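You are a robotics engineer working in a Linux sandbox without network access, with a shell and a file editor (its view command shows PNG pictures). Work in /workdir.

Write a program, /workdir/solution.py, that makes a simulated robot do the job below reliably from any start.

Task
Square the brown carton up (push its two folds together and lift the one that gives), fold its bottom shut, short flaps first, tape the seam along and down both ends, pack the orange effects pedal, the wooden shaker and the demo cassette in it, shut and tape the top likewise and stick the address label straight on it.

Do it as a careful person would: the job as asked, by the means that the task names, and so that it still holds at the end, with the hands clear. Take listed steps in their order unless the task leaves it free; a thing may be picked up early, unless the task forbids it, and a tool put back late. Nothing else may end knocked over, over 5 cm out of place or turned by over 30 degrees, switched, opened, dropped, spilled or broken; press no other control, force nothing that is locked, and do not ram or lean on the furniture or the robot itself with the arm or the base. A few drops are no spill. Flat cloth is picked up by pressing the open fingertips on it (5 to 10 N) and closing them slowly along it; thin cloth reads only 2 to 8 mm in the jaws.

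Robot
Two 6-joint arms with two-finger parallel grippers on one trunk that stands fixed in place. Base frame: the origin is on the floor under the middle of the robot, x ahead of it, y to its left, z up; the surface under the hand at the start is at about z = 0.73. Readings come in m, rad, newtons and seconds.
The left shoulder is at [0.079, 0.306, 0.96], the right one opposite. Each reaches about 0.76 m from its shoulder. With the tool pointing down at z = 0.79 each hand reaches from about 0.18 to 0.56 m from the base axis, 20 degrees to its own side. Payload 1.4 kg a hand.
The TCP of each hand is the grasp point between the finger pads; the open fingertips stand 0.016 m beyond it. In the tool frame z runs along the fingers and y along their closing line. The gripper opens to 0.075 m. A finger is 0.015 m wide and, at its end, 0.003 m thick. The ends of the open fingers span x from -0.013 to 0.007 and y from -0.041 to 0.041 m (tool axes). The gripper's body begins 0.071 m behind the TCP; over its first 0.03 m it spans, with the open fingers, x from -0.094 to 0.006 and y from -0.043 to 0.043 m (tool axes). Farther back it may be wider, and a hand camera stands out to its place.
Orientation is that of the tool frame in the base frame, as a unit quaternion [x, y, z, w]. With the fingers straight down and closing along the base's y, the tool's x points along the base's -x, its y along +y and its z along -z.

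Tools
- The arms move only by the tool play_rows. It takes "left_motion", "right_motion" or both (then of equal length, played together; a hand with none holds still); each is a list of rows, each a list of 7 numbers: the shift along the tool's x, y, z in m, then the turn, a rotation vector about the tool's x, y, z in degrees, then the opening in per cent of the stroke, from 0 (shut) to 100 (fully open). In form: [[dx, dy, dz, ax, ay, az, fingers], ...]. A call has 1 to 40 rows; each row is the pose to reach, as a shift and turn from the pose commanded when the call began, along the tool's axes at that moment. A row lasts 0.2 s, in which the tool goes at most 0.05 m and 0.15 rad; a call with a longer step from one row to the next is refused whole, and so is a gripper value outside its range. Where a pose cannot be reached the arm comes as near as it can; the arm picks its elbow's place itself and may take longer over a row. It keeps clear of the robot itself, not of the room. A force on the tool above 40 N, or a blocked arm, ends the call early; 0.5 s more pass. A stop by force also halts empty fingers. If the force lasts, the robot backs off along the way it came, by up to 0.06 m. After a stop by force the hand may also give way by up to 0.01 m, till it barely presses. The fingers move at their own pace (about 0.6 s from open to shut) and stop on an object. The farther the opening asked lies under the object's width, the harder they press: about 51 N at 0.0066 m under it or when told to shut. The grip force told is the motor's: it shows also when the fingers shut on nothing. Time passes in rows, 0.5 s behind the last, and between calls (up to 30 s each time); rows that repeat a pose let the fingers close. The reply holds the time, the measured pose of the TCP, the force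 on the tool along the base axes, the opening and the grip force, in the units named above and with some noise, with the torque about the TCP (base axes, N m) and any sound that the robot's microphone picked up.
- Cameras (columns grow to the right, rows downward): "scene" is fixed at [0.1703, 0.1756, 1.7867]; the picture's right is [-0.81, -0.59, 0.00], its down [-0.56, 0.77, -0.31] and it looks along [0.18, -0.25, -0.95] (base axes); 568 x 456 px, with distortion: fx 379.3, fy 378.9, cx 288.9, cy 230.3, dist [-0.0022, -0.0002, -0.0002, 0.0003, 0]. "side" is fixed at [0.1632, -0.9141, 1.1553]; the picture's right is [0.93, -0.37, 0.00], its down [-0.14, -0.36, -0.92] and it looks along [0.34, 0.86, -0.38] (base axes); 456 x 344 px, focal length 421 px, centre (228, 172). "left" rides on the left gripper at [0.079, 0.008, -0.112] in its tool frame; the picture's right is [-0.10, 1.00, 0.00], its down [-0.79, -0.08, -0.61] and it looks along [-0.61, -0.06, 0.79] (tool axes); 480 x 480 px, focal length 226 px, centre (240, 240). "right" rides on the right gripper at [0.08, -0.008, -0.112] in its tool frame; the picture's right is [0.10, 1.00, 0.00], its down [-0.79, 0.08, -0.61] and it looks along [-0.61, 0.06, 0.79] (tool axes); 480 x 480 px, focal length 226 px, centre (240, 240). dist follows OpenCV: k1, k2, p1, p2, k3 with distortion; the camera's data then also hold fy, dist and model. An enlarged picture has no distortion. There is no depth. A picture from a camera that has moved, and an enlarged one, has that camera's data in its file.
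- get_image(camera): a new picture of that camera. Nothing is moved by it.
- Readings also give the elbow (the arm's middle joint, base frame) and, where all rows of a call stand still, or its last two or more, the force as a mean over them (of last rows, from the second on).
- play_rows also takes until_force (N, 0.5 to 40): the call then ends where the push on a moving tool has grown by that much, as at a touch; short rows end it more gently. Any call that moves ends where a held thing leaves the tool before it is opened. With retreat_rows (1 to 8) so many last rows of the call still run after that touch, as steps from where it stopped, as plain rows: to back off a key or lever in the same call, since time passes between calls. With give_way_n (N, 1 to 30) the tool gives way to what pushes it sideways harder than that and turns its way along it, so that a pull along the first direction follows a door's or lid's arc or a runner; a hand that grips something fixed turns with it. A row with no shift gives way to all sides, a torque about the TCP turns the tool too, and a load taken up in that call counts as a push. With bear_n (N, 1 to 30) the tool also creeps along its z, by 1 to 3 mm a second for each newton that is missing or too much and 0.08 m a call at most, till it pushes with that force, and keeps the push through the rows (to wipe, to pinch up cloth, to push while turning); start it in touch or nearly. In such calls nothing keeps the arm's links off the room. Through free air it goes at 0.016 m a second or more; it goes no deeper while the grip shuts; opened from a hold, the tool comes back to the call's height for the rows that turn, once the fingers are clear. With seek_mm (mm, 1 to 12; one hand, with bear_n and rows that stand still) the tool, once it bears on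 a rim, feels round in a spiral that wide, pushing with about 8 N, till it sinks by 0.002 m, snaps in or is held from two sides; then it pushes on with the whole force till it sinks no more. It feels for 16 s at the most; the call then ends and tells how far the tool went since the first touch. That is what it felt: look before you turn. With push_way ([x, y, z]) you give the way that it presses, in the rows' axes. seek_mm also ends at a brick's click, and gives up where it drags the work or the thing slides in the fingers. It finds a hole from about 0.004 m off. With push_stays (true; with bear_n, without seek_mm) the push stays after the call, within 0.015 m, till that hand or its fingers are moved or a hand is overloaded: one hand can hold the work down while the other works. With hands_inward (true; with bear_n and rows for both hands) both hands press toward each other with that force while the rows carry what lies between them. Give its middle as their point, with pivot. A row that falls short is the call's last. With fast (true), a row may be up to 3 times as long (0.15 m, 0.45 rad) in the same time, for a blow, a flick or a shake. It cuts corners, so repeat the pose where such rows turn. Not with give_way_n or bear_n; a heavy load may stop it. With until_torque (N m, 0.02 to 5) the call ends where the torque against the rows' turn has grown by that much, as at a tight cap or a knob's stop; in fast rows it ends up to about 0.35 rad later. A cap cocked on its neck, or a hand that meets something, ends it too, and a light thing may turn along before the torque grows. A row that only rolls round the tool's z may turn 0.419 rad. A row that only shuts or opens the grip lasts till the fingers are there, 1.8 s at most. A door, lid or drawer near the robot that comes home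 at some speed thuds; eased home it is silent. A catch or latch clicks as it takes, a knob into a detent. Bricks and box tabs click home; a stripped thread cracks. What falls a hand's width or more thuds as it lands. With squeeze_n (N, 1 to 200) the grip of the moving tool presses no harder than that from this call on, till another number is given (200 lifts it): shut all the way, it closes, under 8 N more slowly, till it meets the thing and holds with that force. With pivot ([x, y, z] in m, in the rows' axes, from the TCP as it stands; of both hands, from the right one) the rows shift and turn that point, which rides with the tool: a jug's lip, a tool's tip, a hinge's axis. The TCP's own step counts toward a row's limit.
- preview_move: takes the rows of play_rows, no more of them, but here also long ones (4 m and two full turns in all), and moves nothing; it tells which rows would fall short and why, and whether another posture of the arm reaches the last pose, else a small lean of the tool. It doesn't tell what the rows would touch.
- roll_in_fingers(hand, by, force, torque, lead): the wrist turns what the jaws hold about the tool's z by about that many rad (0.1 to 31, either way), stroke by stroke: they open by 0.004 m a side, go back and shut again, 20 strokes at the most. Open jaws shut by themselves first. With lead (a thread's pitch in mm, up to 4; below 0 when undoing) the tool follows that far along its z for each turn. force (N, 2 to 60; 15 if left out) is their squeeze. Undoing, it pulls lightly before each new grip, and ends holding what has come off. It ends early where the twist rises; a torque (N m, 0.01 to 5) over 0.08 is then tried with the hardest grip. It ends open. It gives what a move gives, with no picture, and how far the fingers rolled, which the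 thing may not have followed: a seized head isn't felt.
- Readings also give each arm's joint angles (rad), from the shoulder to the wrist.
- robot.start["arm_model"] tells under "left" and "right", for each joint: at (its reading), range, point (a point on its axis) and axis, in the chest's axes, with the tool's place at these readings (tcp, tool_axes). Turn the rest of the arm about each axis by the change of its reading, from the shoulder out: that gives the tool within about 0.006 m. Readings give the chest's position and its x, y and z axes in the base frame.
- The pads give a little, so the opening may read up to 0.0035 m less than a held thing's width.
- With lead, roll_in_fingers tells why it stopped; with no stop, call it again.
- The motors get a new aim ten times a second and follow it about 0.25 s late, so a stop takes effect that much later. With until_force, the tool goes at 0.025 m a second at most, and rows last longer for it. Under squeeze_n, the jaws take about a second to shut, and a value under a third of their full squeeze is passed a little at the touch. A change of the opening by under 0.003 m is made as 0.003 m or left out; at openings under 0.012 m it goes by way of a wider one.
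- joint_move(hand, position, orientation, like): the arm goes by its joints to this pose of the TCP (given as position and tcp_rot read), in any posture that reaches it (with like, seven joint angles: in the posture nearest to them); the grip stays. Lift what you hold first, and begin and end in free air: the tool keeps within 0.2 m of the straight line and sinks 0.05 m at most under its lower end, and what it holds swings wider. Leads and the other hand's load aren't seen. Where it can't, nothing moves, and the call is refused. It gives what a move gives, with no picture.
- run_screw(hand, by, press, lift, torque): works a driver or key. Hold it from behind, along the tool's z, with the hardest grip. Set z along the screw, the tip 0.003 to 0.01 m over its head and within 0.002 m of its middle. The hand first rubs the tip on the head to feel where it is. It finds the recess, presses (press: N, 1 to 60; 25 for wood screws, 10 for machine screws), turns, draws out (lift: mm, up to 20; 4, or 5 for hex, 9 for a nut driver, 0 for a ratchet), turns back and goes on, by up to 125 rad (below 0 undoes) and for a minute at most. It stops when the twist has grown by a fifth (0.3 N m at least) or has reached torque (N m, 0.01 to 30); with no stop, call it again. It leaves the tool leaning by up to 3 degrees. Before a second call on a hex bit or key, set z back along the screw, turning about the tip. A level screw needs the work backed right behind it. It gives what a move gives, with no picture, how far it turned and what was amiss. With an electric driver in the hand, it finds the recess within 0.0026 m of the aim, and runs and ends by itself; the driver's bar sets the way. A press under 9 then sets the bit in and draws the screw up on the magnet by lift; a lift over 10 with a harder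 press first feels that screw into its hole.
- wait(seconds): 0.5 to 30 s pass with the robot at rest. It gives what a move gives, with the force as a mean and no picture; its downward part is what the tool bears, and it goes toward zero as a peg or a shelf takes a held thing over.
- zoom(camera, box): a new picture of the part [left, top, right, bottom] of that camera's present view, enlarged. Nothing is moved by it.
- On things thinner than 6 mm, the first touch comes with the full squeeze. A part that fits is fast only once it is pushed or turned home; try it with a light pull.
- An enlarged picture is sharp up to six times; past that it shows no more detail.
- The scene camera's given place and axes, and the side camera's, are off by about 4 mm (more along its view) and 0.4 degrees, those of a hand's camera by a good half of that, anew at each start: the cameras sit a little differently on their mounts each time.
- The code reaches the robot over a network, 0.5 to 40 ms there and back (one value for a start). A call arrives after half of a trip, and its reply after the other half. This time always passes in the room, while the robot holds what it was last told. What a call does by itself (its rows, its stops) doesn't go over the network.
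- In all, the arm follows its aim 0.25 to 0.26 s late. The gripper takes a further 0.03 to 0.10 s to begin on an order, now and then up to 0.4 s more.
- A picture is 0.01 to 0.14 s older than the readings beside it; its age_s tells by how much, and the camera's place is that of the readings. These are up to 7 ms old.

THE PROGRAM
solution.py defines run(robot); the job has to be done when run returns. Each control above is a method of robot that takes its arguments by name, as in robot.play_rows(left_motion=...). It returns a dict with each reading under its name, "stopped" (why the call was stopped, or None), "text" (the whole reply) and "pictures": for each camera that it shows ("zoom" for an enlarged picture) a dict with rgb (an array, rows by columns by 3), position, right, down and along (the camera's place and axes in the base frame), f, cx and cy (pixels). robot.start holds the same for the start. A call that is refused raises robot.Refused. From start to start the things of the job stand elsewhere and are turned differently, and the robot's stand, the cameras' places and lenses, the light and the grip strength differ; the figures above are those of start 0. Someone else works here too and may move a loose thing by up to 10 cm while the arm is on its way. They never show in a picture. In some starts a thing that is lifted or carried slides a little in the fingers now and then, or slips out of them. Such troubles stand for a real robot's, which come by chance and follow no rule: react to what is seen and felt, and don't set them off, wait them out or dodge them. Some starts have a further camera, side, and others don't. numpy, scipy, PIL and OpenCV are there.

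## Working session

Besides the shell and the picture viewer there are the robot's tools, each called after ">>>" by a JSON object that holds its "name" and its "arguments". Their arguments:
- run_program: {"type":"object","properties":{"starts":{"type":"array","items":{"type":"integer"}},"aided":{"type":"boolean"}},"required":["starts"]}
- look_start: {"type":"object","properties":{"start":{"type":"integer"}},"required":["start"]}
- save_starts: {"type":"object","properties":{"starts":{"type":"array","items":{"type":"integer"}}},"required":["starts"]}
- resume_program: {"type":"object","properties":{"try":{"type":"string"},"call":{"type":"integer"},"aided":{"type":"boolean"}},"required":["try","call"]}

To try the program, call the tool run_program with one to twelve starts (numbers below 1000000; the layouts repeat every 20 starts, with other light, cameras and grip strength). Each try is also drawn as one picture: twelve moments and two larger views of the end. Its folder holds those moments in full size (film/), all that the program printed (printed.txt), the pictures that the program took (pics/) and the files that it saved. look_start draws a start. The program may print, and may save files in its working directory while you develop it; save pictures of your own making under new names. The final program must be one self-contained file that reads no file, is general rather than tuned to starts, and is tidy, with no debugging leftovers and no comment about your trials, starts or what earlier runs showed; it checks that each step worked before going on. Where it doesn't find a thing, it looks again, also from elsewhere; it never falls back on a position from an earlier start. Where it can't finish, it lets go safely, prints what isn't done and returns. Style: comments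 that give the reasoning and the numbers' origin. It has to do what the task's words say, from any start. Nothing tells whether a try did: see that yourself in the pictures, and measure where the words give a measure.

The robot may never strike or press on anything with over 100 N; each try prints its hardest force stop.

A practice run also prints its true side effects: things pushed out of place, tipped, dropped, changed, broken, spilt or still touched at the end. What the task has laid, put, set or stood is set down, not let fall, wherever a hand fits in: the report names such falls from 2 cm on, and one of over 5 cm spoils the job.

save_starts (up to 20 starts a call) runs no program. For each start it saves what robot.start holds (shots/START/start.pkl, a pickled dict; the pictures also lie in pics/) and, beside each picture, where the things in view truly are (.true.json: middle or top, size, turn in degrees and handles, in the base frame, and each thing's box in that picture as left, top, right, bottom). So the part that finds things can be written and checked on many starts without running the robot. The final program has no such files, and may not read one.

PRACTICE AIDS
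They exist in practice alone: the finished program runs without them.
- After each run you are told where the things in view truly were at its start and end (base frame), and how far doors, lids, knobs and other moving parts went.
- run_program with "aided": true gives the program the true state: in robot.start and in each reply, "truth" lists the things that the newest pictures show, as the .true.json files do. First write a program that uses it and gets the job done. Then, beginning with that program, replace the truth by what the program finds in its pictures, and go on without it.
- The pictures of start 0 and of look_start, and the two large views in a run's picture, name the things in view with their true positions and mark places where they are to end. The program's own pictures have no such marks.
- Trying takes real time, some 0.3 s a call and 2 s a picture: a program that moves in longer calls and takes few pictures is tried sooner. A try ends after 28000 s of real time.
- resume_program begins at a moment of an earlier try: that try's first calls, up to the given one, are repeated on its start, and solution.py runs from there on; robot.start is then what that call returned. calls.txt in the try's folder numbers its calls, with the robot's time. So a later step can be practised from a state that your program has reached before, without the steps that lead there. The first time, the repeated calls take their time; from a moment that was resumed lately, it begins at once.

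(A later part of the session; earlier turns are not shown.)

```bash
cd /workdir; cat src/j_handle.py src/k_open.py
```

```text
from h_survey import *

LOOSE = ("effects pedal", "shaker", "cassette", "tape gun")
GUN_WEIGHT, GUN_MIDDLE = 4.3, vec(0.025, 0, 0.029)  # N, as the arm feels it; where that acts in the gun's frame

# The things go across the carton, near its middle, where the short flaps don't sweep: the low ones on the bottom flaps and
# the cassette upright between them. For each: its place along the carton, the floor's height there, the grasp's depth.
STOWAGE = {"effects pedal": (0.037, 0.0073, 0.016), "shaker": (-0.036, 0.0073, 0.019), "cassette": (0.0, 0.0033, 0.0243)}
# The deepest the fingertips get: the camera's bracket is then 6 mm over the near flap, the gripper 9 mm from the far one.
STOW_TIP, STOW_LEAN = vec(0, -0.04, 0.049), 5.0


def comfort(ease):
    """The worth of an ease: it falls steeply under a quarter (5 degrees to a joint's stop, or 8 mm of room)."""
    return np.minimum(4 * ease, 0.8 + 0.8 * ease)


def gun_grasp(flipped, lean=15.0):
    """On the handle near the roll, deep enough for the pads to bear the gun's moment; flipped: camera to the roller."""
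    along = xyz(sin(lean), 0, -cos(lean))
    return Pose(vec(-0.055, -0.017, 0.029) + 0.006 * along, aim(along, vec(1 if flipped else -1, 0, 0)))


def pinches(thing, along, bite, lean, side, across):
    """Grasps from above across a thing's width: the tool in its frame once held and when coming to it, and the liking.

    A lean along the thing leaves the pads flat on it. With a lean across it, which reaches farther, the one pad meets
    the upper edge and the other fingertip the face below; shutting then tips the thing.
    """
    width, height = 2 * thing.blocks[0].half[1], thing.hulls[0][:, 2].max()
    slant, way = np.abs(across), np.sign(across)
    lowest = height - 0.004 - 0.012 * sin(slant)  # under the top, for the lower fingertip when still open
    bite = np.minimum(bite, lowest * cos(slant) - width * sin(slant))
    held = tipped(xyz(along, 0, height - bite), aim(xyz(side * sin(lean), 0, -cos(lean)), xyz(side, 0, 0)))
    edge, gap = xyz(0, way * width / 2, height), (width + bite * sin(slant)) / cos(slant)
    coming = Pose(edge, turn(vec(1, 0, 0), across)) * Pose(xyz(0, -way * (gap - width) / 2, 0) - edge) * held
    keep = (bite > 0.008) & (gap < 0.05)
    return held[keep], coming[keep], -slant[keep] / 40


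def grasps(thing):
    """The ways to take a thing in order to lay it elsewhere, in the form that `pinches` gives."""
    if thing.name == "tape gun":
        tools = gun_grasp(False, vec(15, 0, 30))
        return tools, tools, vec(0, -0.15, -0.15)
    return pinches(thing, 0.0, 0.025, *grid((0, -15, 15, -30, 30, -45, 45), (-1, 1), np.arange(-40, 41, 10)))


def uses(thing):
    """The grasps in which the right hand can work with the gun or pack a thing."""
    if thing.name == "tape gun":
        # Only with its camera toward the roller can the wrist follow the gun round the carton.
        tools = Pose.stack([gun_grasp(True)])
        return tools, tools, vec(0)
    _, floor, bite = STOWAGE[thing.name]
    length, height = 2 * thing.blocks[0].half[0], thing.hulls[0][:, 2].max()
    # The hand can't reach the carton's floor. So a low thing is held by one end, at a slant that lets the other touch it.
    lean = STOW_LEAN - np.arcsin(np.clip((STOW_TIP[2] + bite - height - floor) / (length - 0.019), 0, 1)) / DEG
    side, across = grid((-1, 1), np.arange(-30, 31, 10) if thing.name == "cassette" else [0])
    return pinches(thing, side * (length / 2 - 0.019), bite, lean, side, across)


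class Handler(Surveyor):
    """Touching, taking and putting down."""

    def __init__(self, robot):
        super().__init__(robot)
        self.held = {}  # hand: (thing, the tool in the thing's frame)
        self.zone = []  # the room that the work on the carton will need

    def pressing(self, hand, pose, force):
        """The command for fingertips that are at `pose` and exert `force`."""
        return self.arm[hand].pushing(pose, (force, pose(0, 0, TIP)))

    def tip(self, hand):
        return self.pose(hand)(0, 0, TIP)

    def settle(self, hand, pose, command=None):
        """Go to a pose in free air, and take out the 2 to 4 mm that the joints' friction leaves."""
        self.glide({hand: command or pose}, speed=0.08, hold=1)
        for _ in range(2):
            miss = pose.p - self.pose(hand).p
            if np.linalg.norm(miss) < 0.0015:
                break
            self.glide({hand: self.cmd[hand].moved(np.clip(miss, -0.008, 0.008))}, hold=1)

    def land(self, hand, pose):
        """Set the fingertips down on what should lie at `pose`; returns how much higher it does."""
        for depth in (0.012, 0.02, 0.028):  # the arm gives about 2 mm to a newton
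            self.move({hand: pose.moved(-depth * UP)}, speed=0.06)
            if self.force(hand)[2] > 3:
                break
        return (self.tip(hand) - pose(0, 0, TIP))[2]

    def fixed(self):
        return self.obstacles(self.carton, *(self.things[name] for name in LOOSE))[1:]

    def rate(self, stations, far):
        """The ease of each of several plans; a station is (hand, its pose in each plan, opening, what it works on)."""
        return np.min([np.minimum(self.ease(hand, poses, far, [BENCH_TOP] + near, opening), 1.0)
                       for hand, poses, opening, near in stations], 0)

    def styles_for(self, stations, count, liking):
        """For each of `count` plans, the style that suits one hand best; stations(plans, styles) gives its poses."""
        plan, style = grid(np.arange(count), np.arange(len(liking)))
        own = stations(plan, style)
        ease = self.rate(own, self.fixed())
        roomy = self.rate(own, self.obstacles(self.carton)[1:]) > np.minimum(0.3, ease - 0.01)
        return (comfort(ease) + liking[style] + 0.8 * roomy).reshape(count, -1).argmax(1)

    def judge(self, stations, swept=None):
        """The worth of each of several plans: its ease, less 0.8 for each loose thing that would have to give way.

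        `swept` holds, for each plan, the balls that the carton or the gun goes through.
        """
        def scores(far):
            ease = self.rate(stations, far)
            return ease if swept is None else np.minimum(ease, clearance(swept, far + self.trunk) / 0.03)

        alone = scores(self.fixed())
        each = np.array([alone] + [scores(thing.solid()) for thing in self.on_bench() if thing.name in LOOSE])
        blocking = each < np.minimum(0.3, alone)
        ease = np.where(blocking, 1, each).min(0)
        return comfort(ease) - 0.8 * blocking.sum(0), ease

    def room_for(self, stations, k, swept=None):
        """All that plan k goes through, as an obstacle."""
        balls = [arm_balls(self.arm[h], self.arm[h].solve(poses[k])[0], self.carried(h, w)) for h, poses, w, _ in stations]
        return Cloud("work", np.vstack(balls + ([] if swept is None else [swept[k]])))

    def arrange(self, stations, liking, swept=None):
        """Choose one of the plans for some work on the carton, and put aside the loose things that are in its way."""
        worth, ease = self.judge(stations, swept)
        k = int((worth + liking).argmax())
        log("arrange", k, round(ease[k], 2), round(worth[k], 2), [round(float(self.rate([(h, p[k], w, n)], self.fixed())), 2) for h, p, w, n in stations])  #D
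        if ease[k] < 0:
            raise Failed("there is no room for the hands")
        keep_off = [self.room_for(stations, k, swept)] + self.zone
        for thing in self.on_bench():
            balls = np.vstack([block.balls(0.004) for block in thing.solid()]) if thing.name in LOOSE else None
            if balls is not None and clearance(balls, keep_off) < 0.005:
                self.put_aside(thing, keep_off)
        return k

    def can_take(self, hand, thing, poses):
        """The ease of coming to a thing at these poses, or of leaving it."""
        stations = [(hand, pose, self.opening_for(thing), []) for pose in (poses, poses * Pose(-0.06 * UP))]
        return self.rate(stations, self.obstacles(thing)[1:])

    def ways_to_take(self, hand, thing, choices=None):
        """(score, tool in the thing's frame, tool in the base frame) of the grasps that this hand has room for."""
        tools, coming, liking = choices or grasps(thing)
        poses = thing.frame * coming
        ease = self.can_take(hand, thing, poses)
        scores = np.minimum(3 * ease, 0.8 + ease) + liking
        return [(scores[k], tools[k], poses[k]) for k in np.argsort(-scores) if ease[k] > 0.08]

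    @staticmethod
    def opening_for(thing):
        return 0.054 if thing.name == "tape gun" else 0.068

    def confirm(self, hand, thing):
        """See with a hand's camera whether a thing still lies where it did; if not, it is looked for anew."""
        others = [hull for other in self.on_bench(thing) for hull in other.shape()]
        place, match = thing.fit([self.look(hand)], place_of(thing.frame), others, (0.008, 0.008, 5))
        far, angle = thing.frame.gap(flat_pose(*place))
        log("confirm", thing.name, round(match, 2), np.round((place - place_of(thing.frame)) * (1000, 1000, 1), 1))  #D
        if match > 0.55 and far < 0.008 and angle < 6 * DEG:
            return True
        self.find(thing)
        return False

    def take(self, hand, thing, tool, pose):
        """Grasp a thing at `pose` and lift it a little. False if it has been moved or wasn't caught."""
        above = pose * Pose(-0.06 * UP)
        self.move({hand: [self.opening_for(thing)]})
        self.travel(hand, above, self.obstacles())
        self.settle(hand, above)
        if not self.confirm(hand, thing):
            return False
        self.move({hand: self.cmd[hand] * Pose(0.06 * UP)}, speed=0.08, hold=1)
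        self.move({hand: [0.0]}, hold=4, squeeze_n=200)
        self.held[hand] = (thing, tool)
        self.load[hand] = placed(np.vstack([block.balls(min(block.half.min(), 0.016)) for block in thing.blocks]), tool.inv())
        self.last_seen, thing.frame = thing.frame, None
        self.move({hand: self.bearing_load(hand, pose.moved(0.03 * UP))}, speed=0.06, hold=1)
        self.check_hold(hand)
        log(now(self), "taken", thing.name, hand, self.width(hand), np.round(thing.blocks and self.last_seen.inv().R @ pose.R[:, 2], 2))  #D
        return True

    def bearing_load(self, hand, pose, *loads):
        """The command for a hand that holds something; only the gun is heavy enough to bend the arm."""
        thing, tool = self.held[hand]
        weight = GUN_WEIGHT if thing.name == "tape gun" else 0.5
        return self.arm[hand].pushing(pose, (weight * UP, (pose * tool.inv())(GUN_MIDDLE)), *loads)

    def check_hold(self, hand):
        if self.width(hand) < 0.01:
            raise Slipped(f"the {self.held[hand][0].name} is not in the hand")

    def let_go(self, hand, frame):
        thing, _ = self.held.pop(hand)
        thing.frame, self.load[hand] = frame, np.zeros((0, 4))

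    def put(self, hand, frame):
        """Set what a hand holds down on the bench."""
        thing, tool = self.held[hand]
        pose = frame * tool
        self.travel(hand, self.bearing_load(hand, pose.moved(0.035 * UP)), self.obstacles(), speed=0.15)
        self.check_hold(hand)
        self.settle(hand, pose.moved(0.012 * UP), self.bearing_load(hand, pose.moved(0.012 * UP)))
        self.move({hand: pose.moved(-0.004 * UP)}, speed=0.04, hold=1)
        self.move({hand: [self.opening_for(thing)]}, hold=3)
        self.let_go(hand, frame)
        self.glide({hand: pose * Pose(-0.06 * UP)}, speed=0.1)

    def free_places(self, thing, keep_off):
        """Frames, on a 2 cm grid, where a thing lies well on the bench and has room around it."""
        frames = flat_pose(*grid(np.arange(0.2, 0.7, 0.02), np.arange(-0.66, 0.32, 0.02), np.arange(-90, 91, 15)))
        middle = frames(thing.blocks[-1 if len(thing.blocks) == 1 else 1].frame.p)
        frames = frames[self.ground.depth(middle) > 0.06]
        balls = placed(np.vstack([block.balls(0.025) for block in thing.blocks]), frames)
        free = clearance(balls, self.obstacles(thing)[1:] + self.trunk) > 0.012
        return frames[free][clearance(balls[free], keep_off) > 0.01]

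    def shift(self, thing, frames, liking, hands=HANDS):
        """Move a thing to one of these frames, as one hand can do best; again if it slips or is moved."""
        for _ in range(4):
            plans = []
            for hand in hands:
                for score, tool, pose in self.ways_to_take(hand, thing)[:6]:
                    reach = np.flatnonzero(self.arm[hand].solve(frames * tool)[1] > 0.1)
                    reach = reach[np.argsort(-liking[reach])[:150]]
                    if len(reach):
                        total = np.minimum(3 * self.can_take(hand, thing, frames[reach] * tool), 1.2) + liking[reach]
                        plans.append((score + total.max(), hand, tool, pose, frames[reach[total.argmax()]]))
            if not plans:
                raise Failed(f"the {thing.name} can't be moved")
            score, hand, tool, pose, frame = max(plans, key=lambda plan: plan[0])
            log("shift", thing.name, hand, round(score, 2), place_of(thing.frame), place_of(frame))  #D
            try:
                if not self.take(hand, thing, tool, pose):
                    continue
                self.put(hand, frame)
            except Slipped:
                self.lost(hand)
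                continue
            return self.find(thing)
        raise Failed(f"the {thing.name} could not be moved")

    def fetch(self, thing, choices):
        """Take a thing in the right hand by one of these grasps; where it lies ill for that, it is first laid elsewhere."""
        for _ in range(5):
            ways = self.ways_to_take("right", thing, choices)
            if not ways:
                frames = self.free_places(thing, self.zone if thing.name == "tape gun" else [])
                ease = self.handiness(thing, frames, choices)
                self.shift(thing, frames[ease > 0.3], (ease + self.nearness(thing, frames))[ease > 0.3])
                continue
            try:
                if self.take("right", thing, *ways[0][1:]):
                    return
            except Slipped:
                self.lost("right")
        raise Failed(f"the {thing.name} could not be taken")

    def handiness(self, thing, frames, choices):
        """For each frame: the ease with which the right hand could take a thing there by an upright one of these grasps."""
        tools, _, liking = choices
        best = np.full(len(frames.p), -1.0)
        for k in np.flatnonzero(liking == 0):
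            reach = np.flatnonzero(self.arm["right"].solve(frames * tools[k])[1] > 0.1)
            if len(reach):
                best[reach] = np.maximum(best[reach], self.can_take("right", thing, frames[reach] * tools[k]))
        return best

    def lost(self, hand):
        """After a slip: free the hand and find the thing again."""
        thing, tool = self.held[hand]
        below = place_of(self.pose(hand) * tool.inv())
        self.let_go(hand, flat_pose(*below))
        self.glide({hand: [0.075, self.pose(hand).moved(0.04 * UP)]}, speed=0.1)
        self.find(thing)

    def put_aside(self, thing, keep_off):
        """Lay a thing out of the way: nearby, and best where it can be taken for its use."""
        frames = self.free_places(thing, keep_off)
        self.shift(thing, frames, self.nearness(thing, frames) + np.clip(3 * self.handiness(thing, frames, uses(thing)), 0, 1.5))

    @staticmethod
    def nearness(thing, frames):
        return -3 * np.linalg.norm(frames.p - thing.frame.p, axis=1)
from j_handle import *

OVERFOLD = 137  # the corners give up to 135 degrees, and from there spring back to about 85


class Opener(Handler):
    """Squares the carton up and stands it on end."""

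    def square(self):
        """Open the flat carton to a tube; a harder squeeze is tried if it stays flat."""
        for squeeze in (16, 16, 20, 20, 24):
            self.track()
            if self.spread(squeeze):
                self.track("flat")
                if self.carton.stance == "lying":
                    return
        raise Failed("the carton does not open")

    def spread(self, squeeze):
        """Push the two folds together, lift the right one and swing it over. False if the carton stays flat."""
        carton = self.carton
        # A plan: where along the folds (on the walls: a fingertip would wedge in the slots between the flaps), and how far the tube is slid before it is swung over, so that its left wall
        # has room to swing out and its mouth lies clear of the robot.
        at, slide, ahead = grid((-0.022, 0.004, 0.03), (0.0, 0.03, 0.06, 0.09), (-0.04, 0.0, 0.04, 0.08))
        home, away, u = carton.frame, carton.frame * Pose(xyz(slide, ahead, 0)), carton.frame.R[:, 0]

        # A hand's style: its lean outward (1 is 45 degrees), its lean forward, and its camera's side.
        def pusher(frame, at, style, out=0.0, up=0.0):
            return frame * by_tip(xyz(-0.108 - out, at, up), xyz(style[0], style[1], -1), xyz(0, style[2], 0))

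        def lifter(frame, at, style, angle, out=0.0, up=0.0):
            slope = style[0] + (0.7 - style[0]) * min(angle / 60, 1)
            return frame * by_tip(xyz(0.105 + out + 0.15 * cos(angle), at, up + 0.15 * sin(angle)),
                                  xyz(-slope, style[1], -1), xyz(0, style[2], 0))

        def stations(hand, k, style):
            if hand == "left":
                poses = [pusher(home, at[k], style, 0.006, 0.003), pusher(away[k], at[k], style, 0, 0.01)]
            else:
                poses = [lifter(home, at[k], style, 0, 0.015, 0.004)] + [lifter(away[k], at[k], style, a) for a in (90, OVERFOLD)]
            return [(hand, pose, 0.006, []) for pose in poses]

        styles = np.array(grid((1.0, 0.7), (-0.5, -0.1, 0.3, 0.6, 0.9, 1.3), (-1, 1)))
        fancy = -(1 - styles[0]) - 0.3 * np.abs(styles[1] - 0.45) - 0.15 * (styles[2] > 0)
        chosen = {h: self.styles_for(lambda k, i: stations(h, k, styles[:, i]), len(at), fancy) for h in HANDS}
        lying = copy.copy(carton)
        lying.stance = "lying"
        tube = np.vstack([panel.balls(0.012) for shear in (100, OVERFOLD) for panel in lying.panels(shear)[::4]]
                         + [panel.balls(0.012) for panel in lying.panels(80)[1::4]])
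        k = self.arrange([station for h in HANDS for station in stations(h, slice(None), styles[:, chosen[h]])],
                         fancy[chosen["left"]] + fancy[chosen["right"]] - 5 * np.abs(at - 0.004) - 1.5 * np.hypot(slide, ahead)
                         + 15 * np.minimum(away(0, -RIM - FLAP, 0)[:, 0] - 0.22, 0)
                         + 15 * np.minimum(self.ground.depth(away.p) - 0.09, 0), placed(tube, away))
        log("spread", at[k], styles[:, chosen["left"][k]], styles[:, chosen["right"][k]], slide[k], ahead[k])  #D
        away = away[k]

        def left(frame, *offsets):
            return pusher(frame, at[k], styles[:, chosen["left"][k]], *offsets)

        def right(frame, *offsets):
            return lifter(frame, at[k], styles[:, chosen["right"][k]], *offsets)

        def touch_down(hand, pose, outward):
            """Land beside a fold, and close to it: a leaning fingertip that is slid along the bench digs in."""
            for _ in range(3):
                self.settle(hand, pose.moved(0.014 * UP))
                height = self.land(hand, pose)
                if height < 0.004:
                    break
                pose = pose.moved(0.006 * outward)
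            log("landed", hand, round(height, 4), np.round(home.inv()(self.tip(hand)), 3))  #D
            return height

        # The right fingers stand 6 mm apart: the lower is a skid, the upper seats in the groove between the layers.
        self.move({"left": [0.0], "right": [0.006]})
        self.travel("left", left(home, 0.003, 0.04), self.obstacles())
        self.travel("right", right(home, 0, 0.01, 0.04), self.obstacles())
        if not self.confirm("right", carton):
            return False
        low = 0.003 + touch_down("left", left(home, 0.003, 0.003), -u)
        skid = 0.004 + touch_down("right", right(home, 0, 0.01, 0.004), u)

        def push(force, angle, pose, down=0.0, frame=home, rise=0.0):
            way = u * cos(0.42 * angle) + UP * sin(0.42 * angle)  # from the one fingertip to the other
            hold_down = 0.0 if rise else 0.5 + 0.2 * force
            self.move({"left": self.pressing("left", left(frame, 0, low + rise), force * u - hold_down * UP),
                       "right": self.pressing("right", pose.moved(rise * UP), -force * way - down * UP)},
                      speed=0.04, spin=15, hold=2)
            log(now(self), "push", force, angle, np.round(home.inv()(self.tip("left")), 3), np.round(home.inv()(self.tip("right")), 3))  #D
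            return np.linalg.norm(self.tip("left") - self.tip("right"))

        push(4, 0, right(home, 0, 0.003, skid), 0.5)
        flat = push(10, 0, right(home, 0, 0.003, skid), 1)
        push(squeeze - 3, 0, right(home, 0, 0.003, skid + 0.008), -0.5)
        for angle, share in ((8, 1), (15, 1), (25, 0.8), (40, 0.6)):
            apart = push(share * squeeze, angle, right(home, angle, 0, skid - 0.003))
        peek(self, "40") #D
        # Open to 40 degrees, the folds are 21 mm nearer. Else it has only been tilted, or a finger has slid over its fold.
        if not 0.01 < flat - apart < 0.035 or self.tip("left")[2] > BENCH + 0.015:
            push(5, 20, right(home, 20, 0, skid))
            push(0, 0, right(home, 0, 0.003, skid + 0.005))
            self.glide({"left": left(home, 0.03, 0.05), "right": right(home, 0, 0.03, 0.05)})
            return False
        for angle, force in ((60, 6), (80, 4.5), (92, 4)):
            push(force, angle, right(home, angle, 0, skid - 0.003))
        if slide[k] or ahead[k]:
            for frame in (home, away):
                push(4, 92, right(frame, 92), 0, frame, 0.006)
        push(2.5, 102, right(away, 102), 5, away)
        peek(self, "104") #D

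        def swing(angle, down, sideways=0.0):
            self.move({"right": self.pressing("right", right(away, angle, 0.002, 0.003), -sideways * u - down * UP)}, speed=0.04, hold=2)
            log(now(self), "push", down, angle, np.round(away.inv()(self.tip("right")), 3), np.round(self.force("right") @ home.R, 1))  #D

        # Past the upright and pressed down at its top edge, the tube stays put without the left hand.
        swing(106, 7, 1.5)
        carton.frame = away
        carton.reshape(stance="lying", shear=OVERFOLD)
        self.glide({"left": [left(away, 0.017, 0.02), left(away, 0.06, 0.1)]})
        self.park("left", self.obstacles(carton), carton.solid()[0].corners())
        for angle, down in ((115, 7), (127, 5), (OVERFOLD, 5)):
            swing(angle, down, 0.3)
        peek(self, "over") #D
        for angle, down in ((120, 1), (105, 0), (88, 0)):
            swing(angle, down)
        self.move({"right": self.cmd["right"].moved(0.05 * u + 0.05 * UP)}, speed=0.05)
        carton.reshape(shear=85)
        return True

    def stand_up(self, goals, liking):
        """Pinch the upper flap of the lying carton and lift, so that it swings up; set it down at one of `goals`."""
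        carton = self.carton
        length, height, bite = carton.depth() + RIM + FLAP, 2 * SHORT * sin(carton.shear) + CARD, 0.024
        # The carton swings about the far edge of its lower wall, which slides on the bench from `start` to `end`.
        start = carton.frame * Pose((0, carton.depth(), 0))
        edge = Pose((2 * SHORT * cos(carton.shear), -length, height - CARD / 2))  # of the upper flap, from there
        shell = np.vstack([block.balls(0.015) for block in carton.blocks]) - (0, carton.depth(), 0, 0)
        # A plan: the goal; the camera's side; the tool's lean along the flap, its place on the flap, and how far
        # short of upright the carton is let go (from 31 degrees short it rocks onto its end).
        goal, side, sway, along, short = grid(np.arange(len(goals.p)), (-1, 1), (-20, 0, 20), (-0.03, 0.0), (0, 7, 14))
        end = (goals * Pose((-SHORT * cos(carton.shear), -height / 2, 0)))[goal]
        axes = turn(vec(0, 1, 0), sway) @ aim(-UP, xyz(side, 0, 0))

        def sliding(share):
            return flat_pose(*(start.p + share * (end.p - start.p))[:, :2].T,
                             place_of(start)[2] + share * wrap(bearing(end.R[..., 0]) - place_of(start)[2]))

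        def tilted(tilt, share):
            return sliding(share) * Pose(R=turn(vec(1, 0, 0), -tilt))

        def pinch(tilt, share, lean, back=0.0):
            """The tool, leaning forward, with the flap's edge between its pads."""
            point = (tilted(tilt, share) * edge)(xyz(along, 0, 0)[:, None])[:, 0]
            return tipped(point, sliding(share).R @ turn(vec(1, 0, 0), lean) @ axes) * Pose((bite - back) * UP)

        stages = [(10, 0.08, 45), (20, 0.2, 45), (32, 0.35, 45), (45, 0.54, 45), (60, 0.75, 30), (74, 0.9, 16), (90 - short, 1, short)]
        poses = [pinch(0, 0, 45, 0.05), pinch(0, 0, 45)] + [pinch(*stage) for stage in stages]
        poses += [pinch(90, 1, short), pinch(90, 1, short, 0.04)]
        swept = np.concatenate([placed(shell, tilted(*stage[:2])) for stage in stages[1::2] + [(90, 1)]], 1)
        k = self.arrange([("right", pose, 0.04, []) for pose in poses[:2] + poses[4::2]],
                         liking[goal] - np.abs(sway) / 100 - 5 * np.abs(along) - short / 70, swept)
        log("stand", place_of(goals[goal[k]]), side[k], sway[k], along[k], short[k])  #D
        poses = [pose[k] for pose in poses]
        # Coming at 45 degrees, the upper finger takes the flap's face while the lower one passes under its edge.
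        raised = bite / 2 * unit(start.R[:, 1] + UP)
        self.move({"right": [bite + 0.016]})
        self.travel("right", poses[0].moved(raised), self.obstacles())
        self.settle("right", poses[1].moved(raised))
        self.move({"right": [0.0]}, hold=6, squeeze_n=10)
        self.move({"right": poses[2:6]}, speed=0.08, spin=25)
        self.move({"right": poses[6:-2]}, speed=0.08, spin=25, squeeze_n=200, hold=1)
        self.move({"right": [0.03] * 3 + poses[-2:]}, speed=0.06)
        carton.frame = goals[goal[k]]
        carton.reshape(stance="standing")
        self.track("lying")
```

```bash
cd /workdir; cat src/n_turn.py src/o_pack.py t/dbg.py t/r3.py t/r5.py t/ckl.py
```

```text
from m_tape import *

# Held between two fingertips high up near its front, the carton swings with its open end toward the robot.
# Their way, in its frame: up, down till the far edge of that end stands on the bench, and in an arc round that edge.
SWING = [vec(0, -0.042, z) for z in (0.14, 0.16, 0.18)] + [vec(0, -0.022, 0.2)]
SWING += [vec(0, -0.075, up) + turn(vec(1, 0, 0), -angle) @ vec(0, -0.12, 0.14)
          for angle, up in ((60, 0.025), (60, -0.002), (70, -0.003), (80, -0.003), (90, -0.004))]
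SWING_ROOM = span((-0.108, 0.108), (-0.1, 0.125), (0, 0.18))


class Turner(Taper):
    """Chooses where the carton is worked on, brings it there and turns it over."""

    def work_room(self, frames, tops):
        """The stations that matter most for the choice of a work place, and the balls swept there."""
        stations, swept = [], [placed(SWING_ROOM.balls(0.02), frames)]
        for top in tops:
            own, balls = self.strip_room(frames, top)
            stations += own + [("left", holding(frames, top + rise, 55), 0.06, []) for rise in (0, 0.06)]
            swept.append(balls)
        if max(tops) > 0.15:
            for h, lean, yaw in (("left", 60, 20), ("right", 45, -40)):
                axes = turn(UP, yaw) @ aim(vec(-SIDE[h] * sin(lean), 0, -cos(lean)), -UP)
                stations += [(h, frames * tipped(point + (SIDE[h] * 0.12, 0, 0), axes), 0.0, []) for point in SWING[::4]]
        return stations, np.concatenate(swept, -2)

    def work_places(self, tops, frames=None):
        """Frames for the standing carton, the best first, and their worth for closing it at these heights."""
        frames = frames or flat_pose(*grid(np.arange(0.38, 0.53, 0.02), np.arange(-0.32, -0.07, 0.02), np.arange(-70, -45, 4)))
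        worth, ease = self.judge(*self.work_room(frames, tops))
        worth += 15 * np.minimum(self.ground.depth(frames(SWING_ROOM.corners()[::2] * 0.9)).min(-1), 0)
        # Of equally good places, those in the middle of what the arms can do leave the most room for error.
        worth -= 2 * np.linalg.norm(frames.p[:, :2] - (0.45, -0.2), axis=1) + np.abs(bearing(frames.R[..., 0]) + 57) / 100
        order = np.argsort(-worth)[:300]
        frames, worth, ease = frames[order], worth[order], ease[order]
        styles = np.array([(0.06, -45, 65, -60), (0.06, -45, 65, -30), (0.03, -45, 65, -60), (0.085, -45, 65, -45), (0.085, -30, 65, -30)], float).T
        worth += comfort(np.min([ease] + [self.anchors(frames, top, styles)[1] for top in tops], 0)) - comfort(ease)
        order = np.argsort(-worth)[:24]
        log("places", np.round(place_of(frames[order[0]]), 3), np.round(worth[order[[0, -1]]], 2))  #D
        return frames[order], worth[order]

    def reserve(self, tops):
        """Keep the best work place free of loose things from now on."""
        stations, swept = self.work_room(self.work_places(tops)[0][:1], tops)
        self.zone = [self.room_for(stations, 0, swept)]

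    def bring_to_work(self, tops):
        """Slide the carton back if it has strayed to where the gun can't follow it."""
        for _ in range(3):
            here = self.work_places(tops, Pose.stack([self.carton.frame]))[1][0]
            frames, worth = self.work_places(tops)
            if here > min(worth[0] - 0.35, 0.9):
                return
            self.drag(frames, worth)

    def lay_down(self):
        """Lay the carton, which stands on its open end, on its far wall."""
        carton = self.carton
        frame, u = carton.frame, carton.frame.R[:, 0]
        self.move({h: [0.0] for h in HANDS})
        wall = span((-0.108, 0.108), (-0.2, 0.2), (-0.05, 0.35)).within(frame)
        tools = {}
        for h in HANDS:
            axes = frame.R @ turn(vec(0, 1, 0), SIDE[h] * 90) @ orientations(60)
            options = [self.options(h, tipped(frame(point) + SIDE[h] * 0.108 * u, axes), self.obstacles(carton), [wall], 0.0,
                                    0.3 * np.abs(axes[..., 2] @ u)) for point in SWING]
            tools[h], ease = smoothest(options, weight=2)
            log("lay", h, round(ease, 2))  #D
        self.arrange([(h, Pose.stack([pose]), 0.0, []) for h in HANDS for pose in tools[h][::4]], 0.0,
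                     placed(SWING_ROOM.balls(0.02), frame)[None])

        def beside(hand, k, gap, rise=0.0):
            return tools[hand][k].moved(SIDE[hand] * gap * u + rise * UP)

        def squeezing(hand, k, force=7.0):
            return self.pressing(hand, tools[hand][k], -SIDE[hand] * force * u + 0.4 * UP)

        for h in HANDS:
            self.travel(h, beside(h, 0, 0.03, 0.02), self.obstacles())
        self.move({h: [beside(h, 0, 0.012), squeezing(h, 0, 2), squeezing(h, 0)] for h in HANDS}, speed=0.04, hold=2)
        for k in range(1, len(SWING)):
            self.move({h: squeezing(h, k) for h in HANDS}, speed=0.06)
            if k in (3, 5, 8): peek(self, f"lay {k}")  #D
        self.move({h: [tools[h][-1], beside(h, -1, 0.03, 0.02)] for h in HANDS}, speed=0.05)
        carton.frame = frame * Pose((0, FLAP + RIM - 0.075, 0))
        carton.reshape(stance="lying", sealed=True, flaps=np.zeros(4))
        self.track()
from n_turn import *


def stowing(frame, along, height, lean):
    """The right hand in or over the open carton, with its camera over the near flap."""
    return frame * by_tip(xyz(along, STOW_TIP[1] + 0.0005 * (STOW_LEAN - lean), height), xyz(0, -sin(lean), -cos(lean)), vec(0, -1, 0))


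class Packer(Turner):
    """Packs the three things."""

    def pack(self, thing):
        for _ in range(3):
            self.fetch(thing, uses(thing))
            try:
                return self.stow(thing)
            except Slipped:
                self.lost("right")
        raise Failed(f"the {thing.name} keeps slipping out of the hand")

    def stow(self, thing):
        """Lower what the right hand holds into the carton."""
        carton, along = self.carton, STOWAGE[thing.name][0]
        # High up the wrist can't hold the tool upright, so it leans away from the robot there.
        leans = np.arange(-5, -41, -5)
        hanging = placed(self.load["right"], stowing(Pose(), 0, 0, leans))
        heights = carton.blocks[0].half[2] * 2 + 0.015 - (hanging[..., 2] - hanging[..., 3]).min(-1)
        ease = self.ease("right", stowing(carton.frame, along, heights, leans), self.obstacles(carton))
        k = int((np.minimum(ease, 0.6) + leans / 200).argmax())
        way = [stowing(carton.frame, along, height, np.interp(height, (0.1, heights[k]), (STOW_LEAN, leans[k])))
               for height in np.linspace(heights[k], STOW_TIP[2] + 0.008, 6)]
        log("stow", thing.name, leans[k], round(heights[k], 3), np.round(ease[k], 2), np.round(self.arm["right"].solve(Pose.stack(way))[1], 2))  #D
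        self.make_way("right", self.room_for([("right", Pose.stack([pose]), 0.05, []) for pose in way[::2]], 0))
        self.travel("right", self.bearing_load("right", way[0]), self.obstacles(), speed=0.15)
        self.check_hold("right")
        self.glide({"right": [self.bearing_load("right", pose) for pose in way[1:-1]]}, speed=0.07)
        self.settle("right", way[-1], self.bearing_load("right", way[-1]))
        for _ in range(2):
            high = self.tip("right")[2] - BENCH - STOW_TIP[2]
            if high > 0.001:
                self.move({"right": self.cmd["right"].moved(-min(high, 0.008) * UP)}, speed=0.04, hold=1)
        self.check_hold("right")
        log("release", np.round(1000 * carton.frame.inv()(self.tip("right"))), self.force("right"), self.width("right"))  #D
        self.move({"right": [self.width("right") + 0.009]}, hold=3)
        self.let_go("right", None)
        self.glide({"right": way[::-1]}, speed=0.1)
import pickle, os, json, glob, types, traceback, time
from h_survey import *
from PIL import Image
np.set_printoptions(precision=4,suppress=True,linewidth=200)
_log=None
def log(*a):
    global _log
    if _log is None: _log=open('log.txt','a')
    print(*a,file=_log); _log.flush()
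import builtins; builtins.log=log
OFF=[0]; TRUTH={}; SHOTS=[]
def now(b): return f"[{OFF[0]+b.robot._n-1} t={b.state['t']:.0f}]"
def st(b,h,tag=''):
    P=b.pose(h); e=P.p-b.cmd[h].p
    log(now(b),f"{tag} {h}: tip",np.round(P(0,0,TIP)*1000).astype(int),'lag',np.round(e*1000).astype(int),'F',b.force(h),'w',b.width(h))
def carton_truth(b):
    T=b.state.get('truth') or []
    c=[t for t in T if t['name']=='brown carton']
    sh=lambda n:''.join(w[0] for w in n.split()[2:])
    A={sh(t['name']):t['now'] for t in T if 'now' in t and 'carton' in t['name']}
    th=A.get('lw',A.get('rw',180-A.get('bw',999)))
    return f'th={th:.0f} '+' '.join(f"{k}={A[k]:.0f}" for k in sorted(A,key=lambda k:k[::-1]) if k[-1]=='f' and abs(A[k])>1.5)+' '+' '.join(f"{t['centre']} {t['yaw']:.0f} {t['tilt']}" for t in c)
builtins.st=st; builtins.now=now; builtins.carton_truth=carton_truth
def peek(b,tag='',X=None,r=0.22,cam='side'):
    """a picture for my own eyes, and the carton's true state"""
    P=b.robot.start.get('pictures',{}) if not hasattr(b,'allcams') else b.allcams
    if cam not in P: cam='scene'
    X=b.things['carton'].middle() if X is None else X
    v=View(P[cam]); u=v.pixel(X); k=r*v.f[0]/v.pose.inv()(X)[2]
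    try:
        r=b.call('zoom',camera=cam,box=np.clip([u[0]-k,u[1]-k*.8,u[0]+k,u[1]+k*.8],0,np.r_[v.size,v.size]).tolist())
        n=OFF[0]+b.robot._n-1; save(f'pk{n:03d}',r['pictures']['zoom']['rgb']); open('peeks.txt','a').write(f'{n:03d} {tag}\n')
    except b.robot.Refused as e: log('zoom refused')
    log(now(b),'peek',tag,carton_truth(b))
builtins.peek=peek
_call=Body.call
def _spy(self,name,**a):
    r=_call(self,name,**a)
    for t in r.get('truth') or []: TRUTH[t['name']]=t
    if r.get('stopped'): log(now(self),"  !!",r['stopped'][:110])
    if name=='play_rows' and not r.get('stopped') and re.search('short|near as|clear of',r['text']): log(now(self),'  !!',[l[:200] for l in r['text'].split('\n') if re.search('short|near as|clear of',l)])
    H=[l for l in r.get('text','').split('\n') if 'sound' in l or 'microphone' in l]
    if H: log(now(self),'  !! heard:',H)
    return r
Body.call=_spy
_dev=Looker.develop
def _develop(self,camera,data):
    p=_dev(self,camera,data); self.last=p; return p
Looker.develop=_develop
def keep(name,obj): pickle.dump(obj,open(name+'.pkl','wb'))
def drawn(view,hulls,im=None,col=(255,0,255)):
    im=view.rgb.copy() if im is None else im
    for h in hulls: cv2.polylines(im,[cv2.convexHull((view.pixel(h).clip(-5e3,5e3)*16).round().astype(np.int32))],True,col,1,cv2.LINE_AA,4)
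    return im
def save(name,rgb): Image.fromarray(np.ascontiguousarray(rgb)).save(name+'.png')
NAMES={'effects pedal':('orange effects pedal',90),'shaker':('wooden shaker',90),'cassette':('demo cassette',0),'label':('address label',90),'tape gun':('tape gun',0)}
def errors(b):
    out=[]
    for k,(v,o) in NAMES.items():
        t=b.things[k]; x=[t for n,t in TRUTH.items() if v in n and 'centre' in t]
        if x and t.frame is not None: out.append(f"{k[:3]} {np.round((t.frame.p[:2]-x[0]['centre'][:2])*1000)} {wrap(bearing(t.frame.R[:,0])-x[0]['yaw']-o,180):.1f}")
    log('errors',*out)
def key(state): return '%.2f_%.4f_%.4f'%(state['t'],sum(state['left_position']),sum(state['right_position']))
def stages(robot,cls,steps):
    """steps: list of (name, function(b))"""
    done=None
    if robot.start['t']>0:
        num=lambda k: np.array([float(x) for x in k.split('_')])
        far=lambda f: np.abs((num(os.path.basename(f)[:-4])-num(key(robot.start)))*(1,300,300)).sum()
        f=min(glob.glob('/workdir/ck/*.pkl'),key=far); log('resume',f,key(robot.start))
        d,start,done,OFF[0]=pickle.load(open(f,'rb'))
        b=cls(types.SimpleNamespace(start=start)); b.__dict__.update(d); b.robot=robot
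        b.state.update({k:v for k,v in robot.start.items() if k!='pictures'})
    else:
        start=dict(robot.start); b=cls(robot); b.allcams=start['pictures']
    names=[n for n,_ in steps]
    for name,s in steps[names.index(done)+1 if done else 0:]:
        t0=time.time()
        try: s(b)
        except Exception:
            log(traceback.format_exc()[-600:]); peek(b,'failed') if b.things['carton'].frame is not None else 0; return
        b.wait(0.5); n=OFF[0]+robot._n-1
        pickle.dump(({k:v for k,v in b.__dict__.items() if k not in('robot','last')},start,name,n),open(f'/workdir/ck/{key(b.state)}.pkl','wb'))
        os.symlink(f'/workdir/ck/{key(b.state)}.pkl',f'ck_{name}.pkl') if 0 else open('marks.txt','a').write(f'{name} {n} {key(b.state)}\n')
        log(f'MARK {name} call {n} t={b.state["t"]:.0f} real {time.time()-t0:.0f}')
from r2 import *
from n_turn import *
class Dev(Turner):
    def __init__(s,r): super().__init__(r); B[0]=s
T1,T2=0.179,0.105
def square(b): b.reserve((T1,T2)); b.square(); errors(b)
def stand(b):
    for _ in range(3):
        if b.carton.stance=="lying": b.stand_up(*b.work_places((T1,T2)))
def short(b):
    for s in (1,0): b.fold(s); b.track()
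def long(b):
    for s in (2,3): log("done",b.fold(s)); b.track()
def bring(b): b.bring_to_work((T1,))
def tape(b): b.tape(); b.track()
def stand2(b): b.stand_up(*b.work_places((T2,)))
STEPS=[('survey',survey),('square',square),('stand',stand),('short',short),('long',long),('bring',bring),('tape',tape),('lay',Turner.lay_down),('stand2',stand2)]
def run(robot): stages(robot,Dev,STEPS)
from r3 import *
from o_pack import *
class Dev(Packer):
    def __init__(s,r): super().__init__(r); B[0]=s
def inside(b,tag):
    c=b.carton
    b.face('right',c.frame(0,-0.01,0.02),UP); p=b.look('right'); save('in_'+tag,p.view.rgb); keep('in_'+tag,(p,c.frame,b.state.get('truth')))
    log('camera',c.frame.inv()(p.view.pose.p))
    for t in b.state['truth']:
        if any(k in t['name'] for k in ('pedal','shaker','cassette')): log('   ',t['name'],np.round(1000*c.frame.inv()(np.array(t['centre']))),round(wrap(t['yaw']-bearing(c.frame.R[:,0]),180)),t['tilt'])
def pk(name):
    def f(b): b.pack(b.things[name]); inside(b,name[:3]); b.track()
    return f
STEPS=STEPS+[('pedal',pk('effects pedal')),('shaker',pk('shaker')),('cassette',pk('cassette'))]
def run(robot): stages(robot,Dev,STEPS)
from off import *
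import builtins, types
builtins.log=print; builtins.peek=lambda *a,**k:None; builtins.now=lambda b:''
def load(run,name,cls):
    d=glob.glob(f'/workdir/runs/{run}*')[0]
    k=[l.split() for l in open(d+'/marks.txt') if l.split()[0]==name][-1][2]
    d,start,_,_=pickle.load(open(f'/workdir/ck/{k}.pkl','rb'))
    b=cls(types.SimpleNamespace(start=start)); b.__dict__.update(d)
    def play(rows,options):
        for h in rows[-1]: b.cmd[h],b.grip[h]=rows[-1][h]
        setq(b,{h:b.arm[h].solve(b.cmd[h])[0] for h in HANDS})
        for h in HANDS: b.state[h+'_grip_width']=b.grip[h] if h not in b.held else 0.022
        m=min(b.arm[h].solve(Pose.stack([r[h][0] for r in rows]))[1].min() for h in rows[0])
        if m<0: print('   !! out of reach',list(rows[0]),round(m,2))
    b.play=play; b.wait=lambda *a:None; b.track=lambda *a:None; b.confirm=lambda *a:True; b.find=lambda *a:None
    return b
```

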